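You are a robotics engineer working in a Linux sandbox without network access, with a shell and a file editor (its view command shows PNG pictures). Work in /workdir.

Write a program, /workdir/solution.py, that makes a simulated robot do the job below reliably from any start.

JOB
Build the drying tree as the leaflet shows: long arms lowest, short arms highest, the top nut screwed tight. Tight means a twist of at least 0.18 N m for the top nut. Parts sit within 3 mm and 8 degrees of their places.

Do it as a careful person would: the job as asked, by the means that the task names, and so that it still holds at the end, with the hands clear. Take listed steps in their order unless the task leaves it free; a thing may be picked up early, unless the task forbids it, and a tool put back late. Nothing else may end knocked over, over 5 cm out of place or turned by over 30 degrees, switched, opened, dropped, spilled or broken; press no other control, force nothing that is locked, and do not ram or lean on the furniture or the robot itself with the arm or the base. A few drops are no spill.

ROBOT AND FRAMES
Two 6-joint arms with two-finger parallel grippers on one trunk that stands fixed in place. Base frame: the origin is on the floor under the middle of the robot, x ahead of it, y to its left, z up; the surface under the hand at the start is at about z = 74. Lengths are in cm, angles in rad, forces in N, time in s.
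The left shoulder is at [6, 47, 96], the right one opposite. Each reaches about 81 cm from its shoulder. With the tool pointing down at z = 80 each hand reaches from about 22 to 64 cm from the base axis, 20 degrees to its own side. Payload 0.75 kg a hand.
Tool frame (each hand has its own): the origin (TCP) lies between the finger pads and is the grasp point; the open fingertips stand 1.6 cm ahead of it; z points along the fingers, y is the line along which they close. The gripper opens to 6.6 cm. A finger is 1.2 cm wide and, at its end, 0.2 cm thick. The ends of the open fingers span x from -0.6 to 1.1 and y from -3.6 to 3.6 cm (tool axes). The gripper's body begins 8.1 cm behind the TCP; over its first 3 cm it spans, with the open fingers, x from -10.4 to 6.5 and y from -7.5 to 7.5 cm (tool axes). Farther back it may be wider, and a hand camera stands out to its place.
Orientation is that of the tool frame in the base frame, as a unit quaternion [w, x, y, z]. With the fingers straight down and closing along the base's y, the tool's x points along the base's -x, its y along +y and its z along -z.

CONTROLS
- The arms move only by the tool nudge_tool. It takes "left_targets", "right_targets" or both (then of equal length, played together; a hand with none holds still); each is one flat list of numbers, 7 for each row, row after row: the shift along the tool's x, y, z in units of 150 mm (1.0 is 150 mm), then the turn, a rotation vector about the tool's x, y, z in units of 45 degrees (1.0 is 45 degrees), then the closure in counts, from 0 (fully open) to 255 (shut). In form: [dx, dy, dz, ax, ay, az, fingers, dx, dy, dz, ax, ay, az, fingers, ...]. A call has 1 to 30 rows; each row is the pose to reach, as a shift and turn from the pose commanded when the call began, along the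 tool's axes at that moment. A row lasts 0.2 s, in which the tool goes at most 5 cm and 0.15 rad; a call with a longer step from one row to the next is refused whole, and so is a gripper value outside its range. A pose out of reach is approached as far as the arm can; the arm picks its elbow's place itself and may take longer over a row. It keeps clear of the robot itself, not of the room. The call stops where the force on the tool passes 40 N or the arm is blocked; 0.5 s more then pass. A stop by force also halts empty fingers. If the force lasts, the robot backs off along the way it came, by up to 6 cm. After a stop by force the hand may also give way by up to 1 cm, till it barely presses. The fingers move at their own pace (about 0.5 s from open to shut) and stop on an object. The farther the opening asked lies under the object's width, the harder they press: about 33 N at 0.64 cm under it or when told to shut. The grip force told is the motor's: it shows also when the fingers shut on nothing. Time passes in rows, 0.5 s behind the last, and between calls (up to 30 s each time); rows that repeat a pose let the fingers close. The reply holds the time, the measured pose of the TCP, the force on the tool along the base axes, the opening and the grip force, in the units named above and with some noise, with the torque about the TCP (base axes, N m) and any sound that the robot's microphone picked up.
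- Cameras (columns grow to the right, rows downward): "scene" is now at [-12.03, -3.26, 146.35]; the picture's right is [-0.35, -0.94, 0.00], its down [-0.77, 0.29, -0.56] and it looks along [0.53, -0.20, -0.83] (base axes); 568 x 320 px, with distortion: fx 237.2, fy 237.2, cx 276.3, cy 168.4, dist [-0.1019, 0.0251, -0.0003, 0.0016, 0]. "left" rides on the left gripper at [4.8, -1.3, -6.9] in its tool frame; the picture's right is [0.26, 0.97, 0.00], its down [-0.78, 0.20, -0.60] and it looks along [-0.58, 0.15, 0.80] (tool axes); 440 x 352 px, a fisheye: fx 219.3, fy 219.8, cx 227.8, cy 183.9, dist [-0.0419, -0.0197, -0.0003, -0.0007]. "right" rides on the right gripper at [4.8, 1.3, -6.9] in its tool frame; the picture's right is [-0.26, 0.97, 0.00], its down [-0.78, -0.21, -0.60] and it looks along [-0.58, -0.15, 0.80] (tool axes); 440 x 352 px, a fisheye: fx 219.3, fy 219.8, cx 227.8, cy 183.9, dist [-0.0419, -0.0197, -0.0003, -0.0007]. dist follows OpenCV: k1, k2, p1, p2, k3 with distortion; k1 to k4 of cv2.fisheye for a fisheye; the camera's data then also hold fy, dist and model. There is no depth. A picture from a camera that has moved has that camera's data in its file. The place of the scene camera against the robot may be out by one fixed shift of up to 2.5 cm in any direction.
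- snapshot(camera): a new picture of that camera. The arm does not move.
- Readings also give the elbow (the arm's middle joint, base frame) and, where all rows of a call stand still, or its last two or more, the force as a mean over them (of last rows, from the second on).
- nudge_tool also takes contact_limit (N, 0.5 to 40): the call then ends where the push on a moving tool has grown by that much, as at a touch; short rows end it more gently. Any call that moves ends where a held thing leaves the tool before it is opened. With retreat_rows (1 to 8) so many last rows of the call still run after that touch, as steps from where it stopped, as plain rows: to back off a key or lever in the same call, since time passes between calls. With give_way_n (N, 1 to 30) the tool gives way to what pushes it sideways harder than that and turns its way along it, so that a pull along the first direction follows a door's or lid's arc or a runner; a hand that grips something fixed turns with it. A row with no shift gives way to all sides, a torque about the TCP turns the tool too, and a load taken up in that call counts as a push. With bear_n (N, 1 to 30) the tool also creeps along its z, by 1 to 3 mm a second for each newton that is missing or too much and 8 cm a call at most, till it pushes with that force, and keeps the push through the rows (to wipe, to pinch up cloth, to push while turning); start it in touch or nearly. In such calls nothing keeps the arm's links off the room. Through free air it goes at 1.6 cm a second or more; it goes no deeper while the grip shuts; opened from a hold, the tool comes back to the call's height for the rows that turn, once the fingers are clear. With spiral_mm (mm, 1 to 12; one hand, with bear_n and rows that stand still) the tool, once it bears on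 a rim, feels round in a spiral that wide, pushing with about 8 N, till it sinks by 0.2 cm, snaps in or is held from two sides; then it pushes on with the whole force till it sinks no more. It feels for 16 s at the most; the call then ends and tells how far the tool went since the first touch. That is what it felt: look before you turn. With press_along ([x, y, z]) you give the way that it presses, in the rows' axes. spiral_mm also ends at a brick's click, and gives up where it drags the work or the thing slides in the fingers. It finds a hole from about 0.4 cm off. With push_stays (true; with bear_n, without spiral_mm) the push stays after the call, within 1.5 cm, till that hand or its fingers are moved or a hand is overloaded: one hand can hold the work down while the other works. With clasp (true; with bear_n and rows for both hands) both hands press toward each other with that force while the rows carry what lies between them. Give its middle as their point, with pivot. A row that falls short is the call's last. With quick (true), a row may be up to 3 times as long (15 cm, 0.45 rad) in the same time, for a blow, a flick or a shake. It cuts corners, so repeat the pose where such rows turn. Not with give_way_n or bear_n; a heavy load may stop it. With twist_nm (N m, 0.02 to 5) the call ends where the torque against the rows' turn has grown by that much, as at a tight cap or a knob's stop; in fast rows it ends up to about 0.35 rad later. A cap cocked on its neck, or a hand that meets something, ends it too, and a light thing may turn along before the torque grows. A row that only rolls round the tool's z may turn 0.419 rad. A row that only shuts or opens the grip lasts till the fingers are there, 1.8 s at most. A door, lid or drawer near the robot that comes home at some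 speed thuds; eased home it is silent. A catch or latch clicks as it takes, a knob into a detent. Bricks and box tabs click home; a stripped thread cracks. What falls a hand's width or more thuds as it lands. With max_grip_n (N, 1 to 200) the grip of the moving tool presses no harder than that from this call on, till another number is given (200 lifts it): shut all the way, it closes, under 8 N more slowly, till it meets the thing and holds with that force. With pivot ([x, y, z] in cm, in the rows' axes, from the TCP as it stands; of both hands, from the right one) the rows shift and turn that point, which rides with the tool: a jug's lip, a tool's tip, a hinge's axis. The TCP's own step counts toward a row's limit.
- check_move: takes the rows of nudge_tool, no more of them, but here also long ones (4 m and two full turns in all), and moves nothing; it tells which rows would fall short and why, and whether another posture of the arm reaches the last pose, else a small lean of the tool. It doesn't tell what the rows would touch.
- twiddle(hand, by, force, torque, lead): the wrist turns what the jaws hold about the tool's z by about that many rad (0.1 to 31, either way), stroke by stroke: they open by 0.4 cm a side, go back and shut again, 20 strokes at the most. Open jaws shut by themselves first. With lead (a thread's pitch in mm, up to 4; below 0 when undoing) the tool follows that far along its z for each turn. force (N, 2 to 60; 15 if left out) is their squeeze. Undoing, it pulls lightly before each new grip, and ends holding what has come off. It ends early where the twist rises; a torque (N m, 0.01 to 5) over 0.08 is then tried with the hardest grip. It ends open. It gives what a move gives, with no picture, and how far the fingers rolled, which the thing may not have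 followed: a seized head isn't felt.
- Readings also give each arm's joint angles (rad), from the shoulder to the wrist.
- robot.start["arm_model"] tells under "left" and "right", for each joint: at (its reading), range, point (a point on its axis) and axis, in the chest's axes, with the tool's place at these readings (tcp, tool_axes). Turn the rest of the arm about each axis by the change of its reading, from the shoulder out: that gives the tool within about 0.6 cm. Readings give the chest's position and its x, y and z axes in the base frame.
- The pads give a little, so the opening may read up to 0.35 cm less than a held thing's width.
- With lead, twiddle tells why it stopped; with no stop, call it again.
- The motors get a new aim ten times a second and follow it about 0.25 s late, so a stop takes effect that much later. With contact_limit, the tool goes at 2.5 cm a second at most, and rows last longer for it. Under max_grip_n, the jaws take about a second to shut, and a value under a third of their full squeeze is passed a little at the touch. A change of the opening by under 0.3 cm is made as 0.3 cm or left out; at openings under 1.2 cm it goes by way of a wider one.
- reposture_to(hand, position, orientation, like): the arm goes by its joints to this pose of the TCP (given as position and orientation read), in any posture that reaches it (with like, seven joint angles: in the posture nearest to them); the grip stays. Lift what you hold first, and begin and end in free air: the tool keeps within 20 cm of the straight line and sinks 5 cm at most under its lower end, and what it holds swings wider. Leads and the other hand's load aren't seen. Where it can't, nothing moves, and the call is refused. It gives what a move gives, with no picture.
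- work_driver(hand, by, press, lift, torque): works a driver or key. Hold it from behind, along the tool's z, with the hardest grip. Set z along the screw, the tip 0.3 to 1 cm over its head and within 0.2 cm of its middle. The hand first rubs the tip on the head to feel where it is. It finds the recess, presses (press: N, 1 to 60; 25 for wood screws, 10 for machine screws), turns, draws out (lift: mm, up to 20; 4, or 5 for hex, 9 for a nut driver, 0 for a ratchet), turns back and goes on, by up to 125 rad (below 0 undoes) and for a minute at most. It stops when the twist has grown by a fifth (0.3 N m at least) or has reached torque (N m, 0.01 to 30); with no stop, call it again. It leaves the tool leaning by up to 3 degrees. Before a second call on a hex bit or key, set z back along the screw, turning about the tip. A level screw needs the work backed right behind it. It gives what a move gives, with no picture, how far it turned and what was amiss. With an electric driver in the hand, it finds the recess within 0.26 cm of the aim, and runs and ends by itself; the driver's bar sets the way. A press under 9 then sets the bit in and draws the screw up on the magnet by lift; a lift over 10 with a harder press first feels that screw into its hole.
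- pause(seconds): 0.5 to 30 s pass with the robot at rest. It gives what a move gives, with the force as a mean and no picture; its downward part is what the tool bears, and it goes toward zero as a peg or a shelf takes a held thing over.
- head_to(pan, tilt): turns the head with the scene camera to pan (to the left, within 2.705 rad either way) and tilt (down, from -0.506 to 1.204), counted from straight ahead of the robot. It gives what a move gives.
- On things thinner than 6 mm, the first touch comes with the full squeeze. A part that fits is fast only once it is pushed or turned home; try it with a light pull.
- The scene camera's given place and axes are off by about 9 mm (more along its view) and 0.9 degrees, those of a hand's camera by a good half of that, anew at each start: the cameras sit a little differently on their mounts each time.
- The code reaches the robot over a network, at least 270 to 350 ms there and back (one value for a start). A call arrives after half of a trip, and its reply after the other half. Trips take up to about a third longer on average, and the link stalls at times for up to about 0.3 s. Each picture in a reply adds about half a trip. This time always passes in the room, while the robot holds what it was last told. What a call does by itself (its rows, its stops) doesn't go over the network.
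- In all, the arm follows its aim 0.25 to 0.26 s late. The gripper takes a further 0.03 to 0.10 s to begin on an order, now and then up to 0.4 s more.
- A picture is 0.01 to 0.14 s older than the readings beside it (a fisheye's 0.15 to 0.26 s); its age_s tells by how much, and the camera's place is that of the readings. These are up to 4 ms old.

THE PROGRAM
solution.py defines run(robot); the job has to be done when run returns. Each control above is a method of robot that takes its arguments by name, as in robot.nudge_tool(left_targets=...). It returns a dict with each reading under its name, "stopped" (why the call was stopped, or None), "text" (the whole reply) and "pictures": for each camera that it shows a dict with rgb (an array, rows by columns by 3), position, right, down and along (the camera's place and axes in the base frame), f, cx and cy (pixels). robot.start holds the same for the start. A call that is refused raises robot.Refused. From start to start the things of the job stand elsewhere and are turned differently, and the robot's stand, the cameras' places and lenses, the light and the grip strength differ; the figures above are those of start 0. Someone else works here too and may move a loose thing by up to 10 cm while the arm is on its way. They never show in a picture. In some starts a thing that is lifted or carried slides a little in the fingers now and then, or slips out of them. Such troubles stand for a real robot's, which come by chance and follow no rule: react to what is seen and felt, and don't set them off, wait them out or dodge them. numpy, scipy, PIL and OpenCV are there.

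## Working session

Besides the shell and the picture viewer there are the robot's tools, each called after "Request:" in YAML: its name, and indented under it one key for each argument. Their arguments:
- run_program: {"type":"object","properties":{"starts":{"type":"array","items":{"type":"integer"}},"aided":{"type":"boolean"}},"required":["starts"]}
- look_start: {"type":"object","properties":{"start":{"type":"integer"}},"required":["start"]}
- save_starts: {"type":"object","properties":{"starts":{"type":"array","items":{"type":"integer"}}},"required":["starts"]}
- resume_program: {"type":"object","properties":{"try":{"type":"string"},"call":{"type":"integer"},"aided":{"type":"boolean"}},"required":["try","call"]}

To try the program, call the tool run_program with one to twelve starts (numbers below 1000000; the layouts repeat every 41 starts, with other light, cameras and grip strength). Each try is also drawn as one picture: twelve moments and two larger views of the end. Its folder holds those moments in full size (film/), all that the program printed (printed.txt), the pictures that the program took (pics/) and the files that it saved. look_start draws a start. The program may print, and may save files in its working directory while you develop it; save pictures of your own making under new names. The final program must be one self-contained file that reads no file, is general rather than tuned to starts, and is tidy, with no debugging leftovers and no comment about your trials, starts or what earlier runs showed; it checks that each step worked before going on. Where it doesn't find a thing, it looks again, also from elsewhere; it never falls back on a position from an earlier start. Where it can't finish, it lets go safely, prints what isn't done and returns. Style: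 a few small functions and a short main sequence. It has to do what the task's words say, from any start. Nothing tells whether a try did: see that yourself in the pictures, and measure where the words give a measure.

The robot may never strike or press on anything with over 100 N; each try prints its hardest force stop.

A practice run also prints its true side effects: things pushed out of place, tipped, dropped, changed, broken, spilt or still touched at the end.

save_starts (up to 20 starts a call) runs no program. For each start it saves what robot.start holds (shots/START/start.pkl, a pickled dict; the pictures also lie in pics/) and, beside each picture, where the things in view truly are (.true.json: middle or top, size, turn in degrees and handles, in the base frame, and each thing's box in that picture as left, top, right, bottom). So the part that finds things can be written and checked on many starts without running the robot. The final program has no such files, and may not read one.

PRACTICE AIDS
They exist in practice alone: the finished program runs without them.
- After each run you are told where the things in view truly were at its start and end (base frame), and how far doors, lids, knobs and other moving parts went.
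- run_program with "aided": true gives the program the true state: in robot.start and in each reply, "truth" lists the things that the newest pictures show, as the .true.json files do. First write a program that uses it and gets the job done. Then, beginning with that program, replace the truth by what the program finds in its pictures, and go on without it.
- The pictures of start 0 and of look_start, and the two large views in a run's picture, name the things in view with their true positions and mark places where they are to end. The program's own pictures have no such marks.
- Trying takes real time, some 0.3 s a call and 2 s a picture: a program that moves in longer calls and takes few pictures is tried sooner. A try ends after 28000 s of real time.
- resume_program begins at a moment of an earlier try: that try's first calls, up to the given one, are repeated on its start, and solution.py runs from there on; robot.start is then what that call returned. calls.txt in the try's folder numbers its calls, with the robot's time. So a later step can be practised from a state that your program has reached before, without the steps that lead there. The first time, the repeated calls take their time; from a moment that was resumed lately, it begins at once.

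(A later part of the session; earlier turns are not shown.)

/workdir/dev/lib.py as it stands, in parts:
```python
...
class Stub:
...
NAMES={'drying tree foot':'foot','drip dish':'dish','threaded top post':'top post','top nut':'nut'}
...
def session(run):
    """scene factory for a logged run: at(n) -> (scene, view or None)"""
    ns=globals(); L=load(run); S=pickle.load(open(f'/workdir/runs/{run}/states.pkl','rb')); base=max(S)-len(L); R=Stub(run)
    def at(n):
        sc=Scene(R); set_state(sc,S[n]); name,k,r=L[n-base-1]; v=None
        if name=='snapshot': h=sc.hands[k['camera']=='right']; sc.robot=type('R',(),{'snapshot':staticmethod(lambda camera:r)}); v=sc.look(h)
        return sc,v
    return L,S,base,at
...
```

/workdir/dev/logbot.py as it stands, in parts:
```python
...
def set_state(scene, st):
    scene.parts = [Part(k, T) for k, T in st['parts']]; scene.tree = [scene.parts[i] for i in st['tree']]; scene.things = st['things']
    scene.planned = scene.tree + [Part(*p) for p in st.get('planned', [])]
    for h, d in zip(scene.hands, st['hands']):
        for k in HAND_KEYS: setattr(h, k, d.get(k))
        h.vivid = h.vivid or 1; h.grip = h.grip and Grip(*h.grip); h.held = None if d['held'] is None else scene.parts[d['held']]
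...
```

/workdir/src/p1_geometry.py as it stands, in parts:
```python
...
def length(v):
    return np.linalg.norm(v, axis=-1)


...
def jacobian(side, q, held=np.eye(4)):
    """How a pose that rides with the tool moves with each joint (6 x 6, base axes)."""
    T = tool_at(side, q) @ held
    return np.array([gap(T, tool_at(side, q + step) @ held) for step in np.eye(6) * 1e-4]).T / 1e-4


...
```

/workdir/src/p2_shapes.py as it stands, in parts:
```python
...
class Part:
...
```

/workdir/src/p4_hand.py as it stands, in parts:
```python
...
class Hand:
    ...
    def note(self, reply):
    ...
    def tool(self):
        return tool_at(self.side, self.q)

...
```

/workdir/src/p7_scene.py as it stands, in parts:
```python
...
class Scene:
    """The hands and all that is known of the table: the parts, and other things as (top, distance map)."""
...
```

Request:
run_program:
  starts: [0,1,3,4,5,6,8,10]
  aided: true

```text
start 0: the program ran to its end; ended at 3100 s after 1414 calls; force stops 0; side effects: none; picture: runs/033_start0/film.png
truly, at the start (base frame, cm): drying tree foot middle [45.8, -5.0, 76.9], turned -90.0 degrees; drip dish middle [57.0, 22.9, 74.8], turned -93.0 degrees; post middle [59.6, -22.0, 80.1], turned -96.0 degrees; hub middle [67.0, -38.2, 75.0], turned -105.0 degrees; long arm middle [36.4, 16.6, 76.5], turned 7.0 degrees; long arm middle [32.0, -18.9, 74.6], turned 179.0 degrees; long arm middle [35.9, 20.2, 76.5], turned 7.0 degrees; long arm middle [38.6, -29.9, 76.5], turned 6.0 degrees; post middle [55.8, -29.9, 80.1], turned -59.0 degrees; hub middle [61.9, -52.6, 75.0], turned -2.0 degrees; medium arm middle [32.3, 7.1, 74.6], turned 21.0 degrees; medium arm middle [37.5, -33.6, 76.5], turned 6.0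 degrees; medium arm middle [46.0, 29.7, 74.6], turned 37.0 degrees; medium arm middle [37.9, -37.2, 76.5], turned 6.0 degrees; threaded top post middle [64.1, -25.9, 79.5], turned -83.0 degrees; hub middle [37.9, -56.2, 75.0], turned -5.0 degrees
truly, at the end (base frame, cm): drying tree foot middle [30.7, -7.9, 76.9], turned -81.0 degrees; drip dish middle [30.8, -7.9, 76.0], turned -114.0 degrees; post middle [30.7, -7.9, 92.6], turned -126.0 degrees; hub middle [30.7, -8.0, 104.5], turned -35.0 degrees; long arm middle [24.2, -16.6, 86.3], turned -127.0 degrees; long arm middle [39.4, -14.4, 86.3], turned -37.0 degrees; long arm middle [37.2, 0.7, 86.3], turned 53.0 degrees; long arm middle [22.0, -1.5, 86.3], turned 143.0 degrees; post middle [30.7, -7.9, 83.1], turned -81.0 degrees; hub middle [30.7, -7.9, 95.0], turned 7.0 degrees; medium arm middle [29.5, 1.3, 95.9], turned 97.0 degrees; medium arm middle [21.5, -9.1, 95.8], turned -173.0 degrees; medium arm middle [31.9, -17.2, 95.8], turned -83.0 degrees; medium arm middle [39.9, -6.7, 95.8], turned 7.0 degrees; threaded top post middle [30.7, -7.9, 101.5], turned -81.0 degrees; hub middle [30.7, -7.9, 85.5], turned -37.0 degrees
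21 parts {'pecks': 37, 'troubles': 1}
[1414] end; real 3920 s, cpu 208 s, 316 MB

start 1: the program ran to its end; ended at 2112 s after 943 calls; force stops 4, the hardest at 44 N; side effects: tree arm02 is still touched; picture: runs/033_start1/film.png
truly, at the start (base frame, cm): drying tree foot middle [41.1, -0.9, 76.9], turned 80.0 degrees; drip dish middle [58.4, 19.5, 74.8], turned -90.0 degrees; post middle [51.1, -22.4, 80.1], turned -66.0 degrees; hub middle [62.2, 3.8, 75.0], turned 80.0 degrees; long arm middle [35.4, -19.7, 74.6], turned -2.0 degrees; long arm middle [33.2, -26.7, 76.5], turned 0.0 degrees; long arm middle [34.4, 19.6, 76.5], turned 3.0 degrees; long arm middle [33.2, -30.3, 76.5], turned 0.0 degrees; post middle [62.8, -20.5, 80.1], turned -95.0 degrees; hub middle [75.2, -33.7, 75.0], turned 117.0 degrees; medium arm middle [32.7, 23.1, 76.5], turned 3.0 degrees; medium arm middle [35.7, -51.8, 74.6], turned 6.0 degrees; medium arm middle [49.1, 34.5, 74.6], turned 137.0 degrees; medium arm middle [31.6, -37.5, 76.5], turned 0.0 degrees; threaded top post middle [60.1, -37.1, 79.5], turned -55.0 degrees; hub middle [49.0, -34.6, 75.0], turned -27.0 degrees
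truly, at the end (base frame, cm): drying tree foot middle [23.7, -7.7, 76.9], turned 103.0 degrees; drip dish middle [23.7, -7.8, 76.0], turned -112.0 degrees; post middle [23.8, -7.8, 83.2], turned 13.0 degrees; hub middle [62.2, 3.8, 75.0], turned 80.0 degrees; long arm middle [33.2, -13.2, 86.0], turned -30.0 degrees; long arm middle [18.4, -17.2, 86.3], turned -120.0 degrees; long arm middle [29.3, 5.0, 92.9], turned 124.0 degrees; long arm middle [29.2, 1.6, 86.3], turned 60.0 degrees; post middle [62.8, -20.5, 80.1], turned -95.0 degrees; hub middle [75.2, -33.7, 75.0], turned 117.0 degrees; medium arm middle [32.7, 22.3, 76.5], turned 2.0 degrees; medium arm middle [35.7, -51.8, 74.6], turned 6.0 degrees; medium arm middle [49.1, 34.5, 74.6], turned 137.0 degrees; medium arm middle [31.6, -37.5, 76.5], turned 0.0 degrees; threaded top post middle [60.1, -37.1, 79.5], turned -55.0 degrees; hub middle [23.8, -7.8, 85.5], turned -120.0 degrees
too many troubles, the last: the hub is not where it was seen
7 parts {'pecks': 38, 'troubles': 6}
[942] end; real 2251 s, cpu 136 s, 304 MB

start 3: the program ran to its end; ended at 2737 s after 1276 calls; force stops 0; side effects: none; picture: runs/033_start3/film.png
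truly, at the start (base frame, cm): drying tree foot middle [50.7, -0.3, 76.9], turned 95.0 degrees; drip dish middle [51.2, 25.9, 74.8], turned 169.0 degrees; post middle [59.3, -13.1, 80.1], turned -101.0 degrees; hub middle [27.0, -9.6, 75.0], turned -139.0 degrees; long arm middle [23.2, 5.2, 75.5], turned -92.0 degrees; long arm middle [30.9, -23.0, 76.5], turned -7.0 degrees; long arm middle [30.1, 6.2, 74.6], turned -21.0 degrees; long arm middle [30.5, -26.6, 76.5], turned -7.0 degrees; post middle [48.0, -24.1, 80.1], turned -59.0 degrees; hub middle [43.0, -14.7, 75.0], turned 14.0 degrees; medium arm middle [31.1, 28.2, 76.5], turned -2.0 degrees; medium arm middle [28.6, -29.9, 76.5], turned -7.0 degrees; medium arm middle [31.2, 31.8, 76.5], turned -2.0 degrees; medium arm middle [28.1, -33.5, 76.5], turned -7.0 degrees; threaded top post middle [43.7, -33.0, 79.5], turned -82.0 degrees; hub middle [63.5, -34.4, 75.0], turned 41.0 degrees
truly, at the end (base frame, cm): drying tree foot middle [32.1, -9.5, 76.9], turned 79.0 degrees; drip dish middle [32.1, -9.4, 76.0], turned 40.0 degrees; hub middle [32.0, -9.5, 104.5], turned 121.0 degrees; long arm middle [23.0, -15.4, 86.3], turned -147.0 degrees; long arm middle [38.0, -18.5, 86.3], turned -57.0 degrees; long arm middle [41.1, -3.6, 86.3], turned 33.0 degrees; long arm middle [26.1, -0.5, 86.3], turned 123.0 degrees; hub middle [32.0, -9.5, 95.0], turned 77.0 degrees; medium arm middle [34.1, -0.4, 95.8], turned 77.0 degrees; medium arm middle [30.0, -18.6, 95.8], turned -103.0 degrees; medium arm middle [23.0, -7.4, 95.8], turned 167.0 degrees; threaded top post middle [32.0, -9.5, 101.5], turned 169.0 degrees; hub middle [32.0, -9.5, 85.5], turned -57.0 degrees; short arm middle [38.7, -5.5, 105.4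], turned 31.0 degrees; short arm middle [36.1, -16.2, 105.4], turned -59.0 degrees; short arm middle [28.0, -2.9, 105.4], turned 121.0 degrees
21 parts {'pecks': 45}
[1276] end; real 3513 s, cpu 163 s, 313 MB

start 4: the program ran to its end; ended at 3431 s after 1536 calls; force stops 0; side effects: none; picture: runs/033_start4/film.png
truly, at the start (base frame, cm): drying tree foot middle [50.0, 11.9, 76.9], turned 99.0 degrees; drip dish middle [52.3, 42.3, 74.8], turned -74.0 degrees; post middle [53.5, -10.3, 80.1], turned -79.0 degrees; hub middle [46.5, -12.4, 75.0], turned 166.0 degrees; long arm middle [28.7, 25.0, 74.6], turned -19.0 degrees; long arm middle [30.5, -10.4, 76.5], turned 0.0 degrees; long arm middle [31.5, 35.6, 76.5], turned 0.0 degrees; long arm middle [30.5, -14.0, 76.5], turned 0.0 degrees; post middle [62.7, -10.6, 80.1], turned -124.0 degrees; hub middle [27.8, 3.0, 75.0], turned 94.0 degrees; medium arm middle [30.0, 39.2, 76.5], turned 0.0 degrees; medium arm middle [45.5, -33.4, 74.6], turned -91.0 degrees; medium arm middle [30.0, 42.8, 76.5], turned 0.0 degrees; medium arm middle [42.9, -18.6, 74.6], turned -15.0 degrees; threaded top post middle [54.3, -24.1, 79.5], turned -86.0 degrees; hub middle [26.9, -35.7, 75.0], turned -67.0 degrees
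truly, at the end (base frame, cm): drying tree foot middle [30.9, 8.1, 76.9], turned 99.0 degrees; drip dish middle [30.8, 8.1, 76.0], turned -126.0 degrees; post middle [30.9, 8.1, 92.6], turned -34.0 degrees; hub middle [30.9, 8.1, 85.5], turned -36.0 degrees; long arm middle [37.2, 16.8, 86.3], turned 54.0 degrees; long arm middle [24.5, -0.7, 86.3], turned -126.0 degrees; long arm middle [22.1, 14.4, 86.3], turned 144.0 degrees; long arm middle [39.6, 1.8, 86.3], turned -36.0 degrees; post middle [30.9, 8.1, 83.1], turned -81.0 degrees; hub middle [30.9, 8.1, 104.5], turned -33.0 degrees; medium arm middle [40.0, 9.7, 95.8], turned 10.0 degrees; medium arm middle [32.5, -1.1, 95.8], turned -80.0 degrees; medium arm middle [29.3, 17.3, 95.8], turned 100.0 degrees; medium arm middle [21.7, 6.4, 95.8], turned -170.0 degrees; threaded top post middle [30.9, 8.1, 101.5], turned 14.0 degrees; hub middle [30.9, 8.1, 95.0], turned -80.0 degrees
21 parts {'troubles': 2, 'pecks': 86}
[1535] end; real 3985 s, cpu 216 s, 319 MB

start 5: the program ran to its end; ended at 3007 s after 1371 calls; force stops 0; side effects: none; picture: runs/033_start5/film.png
truly, at the start (base frame, cm): drying tree foot middle [38.0, -6.8, 76.9], turned 73.0 degrees; drip dish middle [51.0, 14.2, 74.8], turned 70.0 degrees; post middle [48.3, -28.5, 80.1], turned -85.0 degrees; hub middle [56.0, -7.2, 75.0], turned -59.0 degrees; long arm middle [30.3, 15.2, 76.5], turned -17.0 degrees; long arm middle [31.4, -23.6, 76.5], turned -6.0 degrees; long arm middle [31.4, 18.6, 76.5], turned -17.0 degrees; long arm middle [31.0, -27.2, 76.5], turned -6.0 degrees; post middle [60.2, -18.7, 80.1], turned -66.0 degrees; hub middle [70.6, -32.8, 75.0], turned -61.0 degrees; medium arm middle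 [31.0, 22.5, 76.5], turned -17.0 degrees; medium arm middle [29.1, -30.6, 76.5], turned -6.0 degrees; medium arm middle [32.1, 26.0, 76.5], turned -17.0 degrees; medium arm middle [28.7, -34.2, 76.5], turned -6.0 degrees; threaded top post middle [44.6, -23.1, 79.5], turned -53.0 degrees; hub middle [49.4, -38.1, 75.0], turned 153.0 degrees
truly, at the end (base frame, cm): drying tree foot middle [30.5, -7.9, 76.9], turned 54.0 degrees; drip dish middle [30.6, -7.9, 76.0], turned -17.0 degrees; post middle [35.1, -9.1, 77.1], turned 36.0 degrees; hub middle [56.0, -7.2, 75.0], turned -59.0 degrees; long arm middle [41.2, -6.2, 86.3], turned 10.0 degrees; long arm middle [19.9, -9.8, 86.3], turned -170.0 degrees; long arm middle [32.3, -18.6, 86.3], turned -80.0 degrees; long arm middle [28.7, 2.7, 86.3], turned 100.0 degrees; post middle [30.6, -8.0, 83.1], turned -35.0 degrees; hub middle [70.6, -32.8, 75.0], turned -61.0 degrees; medium arm middle [31.0, 22.5, 76.5], turned -17.0 degrees; medium arm middle [29.1, -30.6, 76.5], turned -6.0 degrees; medium arm middle [32.1, 26.0, 76.5], turned -17.0 degrees; medium arm middle [28.7, -34.2, 76.5], turned -6.0 degrees; threaded top post middle [44.6, -23.1, 79.5], turned -53.0 degrees; hub middle [30.5, -8.0, 85.5], turned -170.0 degrees
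too many troubles, the last: no post has been found
8 parts {'pecks': 137, 'troubles': 6}
[1371] end; real 2759 s, cpu 238 s, 314 MB

start 6: the program ran to its end; ended at 3444 s after 1558 calls; force stops 0; side effects: none; picture: runs/033_start6/film.png
truly, at the start (base frame, cm): drying tree foot middle [33.4, -5.3, 76.9], turned 153.0 degrees; drip dish middle [50.0, 22.5, 74.8], turned 92.0 degrees; post middle [59.5, -18.0, 80.1], turned -88.0 degrees; hub middle [55.5, -38.3, 75.0], turned -162.0 degrees; long arm middle [28.1, 12.7, 74.6], turned 3.0 degrees; long arm middle [32.4, -20.1, 76.5], turned -3.0 degrees; long arm middle [31.5, 25.6, 76.5], turned 0.0 degrees; long arm middle [32.2, -23.7, 76.5], turned -3.0 degrees; post middle [56.8, -29.1, 80.1], turned -111.0 degrees; hub middle [45.0, -34.4, 75.0], turned 2.0 degrees; medium arm middle [30.0, 29.2, 76.5], turned 0.0 degrees; medium arm middle [30.5, -27.2, 76.5], turned -3.0 degrees; medium arm middle [35.0, 54.2, 74.6], turned -47.0 degrees; medium arm middle [30.3, -30.8, 76.5], turned -3.0 degrees; threaded top post middle [65.1, -30.1, 79.5], turned -100.0 degrees; hub middle [29.0, -48.7, 75.0], turned 149.0 degrees
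truly, at the end (base frame, cm): drying tree foot middle [31.4, -8.0, 76.9], turned 161.0 degrees; drip dish middle [31.3, -7.9, 76.0], turned 157.0 degrees; post middle [31.4, -8.0, 92.6], turned -154.0 degrees; hub middle [31.4, -8.0, 95.0], turned 72.0 degrees; long arm middle [21.5, -12.5, 86.3], turned -155.0 degrees; long arm middle [26.9, 1.8, 86.3], turned 115.0 degrees; long arm middle [35.9, -17.8, 86.3], turned -65.0 degrees; long arm middle [41.2, -3.5, 86.3], turned 25.0 degrees; post middle [31.4, -8.0, 83.1], turned -21.0 degrees; hub middle [31.4, -8.0, 85.5], turned 115.0 degrees; medium arm middle [28.5, -16.9, 95.8], turned -108.0 degrees; medium arm middle [34.2, 0.9, 95.8], turned 72.0 degrees; medium arm middle [40.2, -10.9, 95.8], turned -18.0 degrees; medium arm middle [22.5, -5.2, 95.8], turned 162.0 degrees; threaded top post middle [31.4, -8.0, 101.5], turned -107.0 degrees; hub middle [31.4, -8.0, 104.5], turned -63.0 degrees
21 parts {'pecks': 72, 'troubles': 2}
[1558] end; real 4209 s, cpu 187 s, 320 MB

start 8: the program ran to its end; ended at 2369 s after 1087 calls; force stops 0; side effects: none; picture: runs/033_start8/film.png
truly, at the start (base frame, cm): drying tree foot middle [44.8, -3.0, 76.9], turned -173.0 degrees; drip dish middle [57.7, 20.5, 74.8], turned -131.0 degrees; post middle [58.2, -19.2, 80.1], turned -85.0 degrees; hub middle [68.2, -28.9, 75.0], turned 178.0 degrees; long arm middle [35.5, 22.0, 76.5], turned -1.0 degrees; long arm middle [38.3, -22.9, 76.5], turned 0.0 degrees; long arm middle [35.6, 25.6, 76.5], turned -1.0 degrees; long arm middle [38.3, -26.5, 76.5], turned 0.0 degrees; post middle [50.3, -18.4, 80.1], turned -77.0 degrees; hub middle [61.2, -7.9, 75.0], turned 165.0 degrees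; medium arm middle [29.2, -1.8, 74.6], turned -102.0 degrees; medium arm middle [36.8, -30.1, 76.5], turned 0.0 degrees; medium arm middle [34.2, 32.8, 76.5], turned -1.0 degrees; medium arm middle [36.8, -33.7, 76.5], turned 0.0 degrees; threaded top post middle [54.8, -31.4, 79.5], turned -61.0 degrees; hub middle [53.9, -39.4, 75.0], turned 119.0 degrees
truly, at the end (base frame, cm): drying tree foot middle [31.3, -8.0, 76.9], turned 168.0 degrees; drip dish middle [31.3, -8.1, 76.0], turned -173.0 degrees; post middle [31.3, -8.0, 92.6], turned 34.0 degrees; hub middle [31.4, -8.0, 95.0], turned -11.0 degrees; long arm middle [40.3, -2.0, 86.3], turned 34.0 degrees; long arm middle [22.4, -14.1, 86.3], turned -146.0 degrees; long arm middle [25.2, 0.9, 86.3], turned 124.0 degrees; long arm middle [37.4, -17.0, 86.3], turned -56.0 degrees; post middle [31.3, -8.0, 83.1], turned 169.0 degrees; hub middle [31.4, -8.0, 104.5], turned -56.0 degrees; medium arm middle [29.6, -17.2, 95.8], turned -101.0 degrees; medium arm middle [22.2, -6.2, 95.8], turned 169.0 degrees; medium arm middle [33.1, 1.1, 95.8], turned 79.0 degrees; medium arm middle [40.5, -9.8, 95.8], turned -11.0 degrees; threaded top post middle [31.4, -8.0, 101.4], turned -11.0 degrees; hub middle [31.3, -8.0, 85.5], turned 124.0 degrees
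too many troubles, the last: no free way for the right hand
19 parts {'pecks': 50, 'troubles': 6}
[1087] end; real 2696 s, cpu 152 s, 307 MB

start 10: the program ran to its end; ended at 3055 s after 1411 calls; force stops 0; side effects: none; picture: runs/033_start10/film.png
truly, at the start (base frame, cm): drying tree foot middle [45.8, -5.0, 76.9], turned -90.0 degrees; drip dish middle [60.3, 23.2, 74.8], turned 8.0 degrees; post middle [51.6, -20.3, 80.1], turned -65.0 degrees; hub middle [44.1, -20.1, 75.0], turned 12.0 degrees; long arm middle [35.6, 19.9, 76.5], turned -20.0 degrees; long arm middle [36.5, -27.0, 76.5], turned 0.0 degrees; long arm middle [36.9, 23.2, 76.5], turned -20.0 degrees; long arm middle [36.5, -30.6, 76.5], turned 0.0 degrees; post middle [64.2, -25.9, 80.1], turned -87.0 degrees; hub middle [48.9, -36.4, 75.0], turned -85.0 degrees; medium arm middle [36.7, 9.1, 74.6], turned 18.0 degrees; medium arm middle [35.0, -34.2, 76.5], turned 0.0 degrees; medium arm middle [37.9, 30.5, 76.5], turned -20.0 degrees; medium arm middle [27.2, -12.4, 74.6], turned 87.0 degrees; threaded top post middle [57.5, -40.5, 79.5], turned -82.0 degrees; hub middle [62.9, -15.3, 75.0], turned 86.0 degrees
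truly, at the end (base frame, cm): drying tree foot middle [31.7, -8.7, 76.9], turned -100.0 degrees; drip dish middle [31.7, -8.8, 76.0], turned -26.0 degrees; hub middle [31.7, -8.7, 85.5], turned 123.0 degrees; long arm middle [22.7, -14.6, 86.3], turned -147.0 degrees; long arm middle [25.9, 0.3, 86.3], turned 123.0 degrees; long arm middle [37.6, -17.8, 86.3], turned -57.0 degrees; long arm middle [40.8, -2.8, 86.3], turned 33.0 degrees; post middle [31.7, -8.7, 92.6], turned -146.0 degrees; hub middle [31.7, -8.7, 95.0], turned 167.0 degrees; medium arm middle [40.8, -10.8, 95.8], turned -13.0 degrees; medium arm middle [33.8, 0.3, 95.8], turned 77.0 degrees; medium arm middle [22.7, -6.6, 95.8], turned 167.0 degrees; medium arm middle [29.6, -17.8, 95.8], turned -103.0 degrees; threaded top post middle [31.7, -8.7, 101.4], turned -99.0 degrees; hub middle [31.7, -8.7, 104.5], turned 125.0 degrees; short arm middle [38.2, -4.3, 105.4], turned 35.0 degrees
21 parts {'pecks': 68, 'troubles': 2}
[1411] end; real 3647 s, cpu 165 s, 316 MB
```

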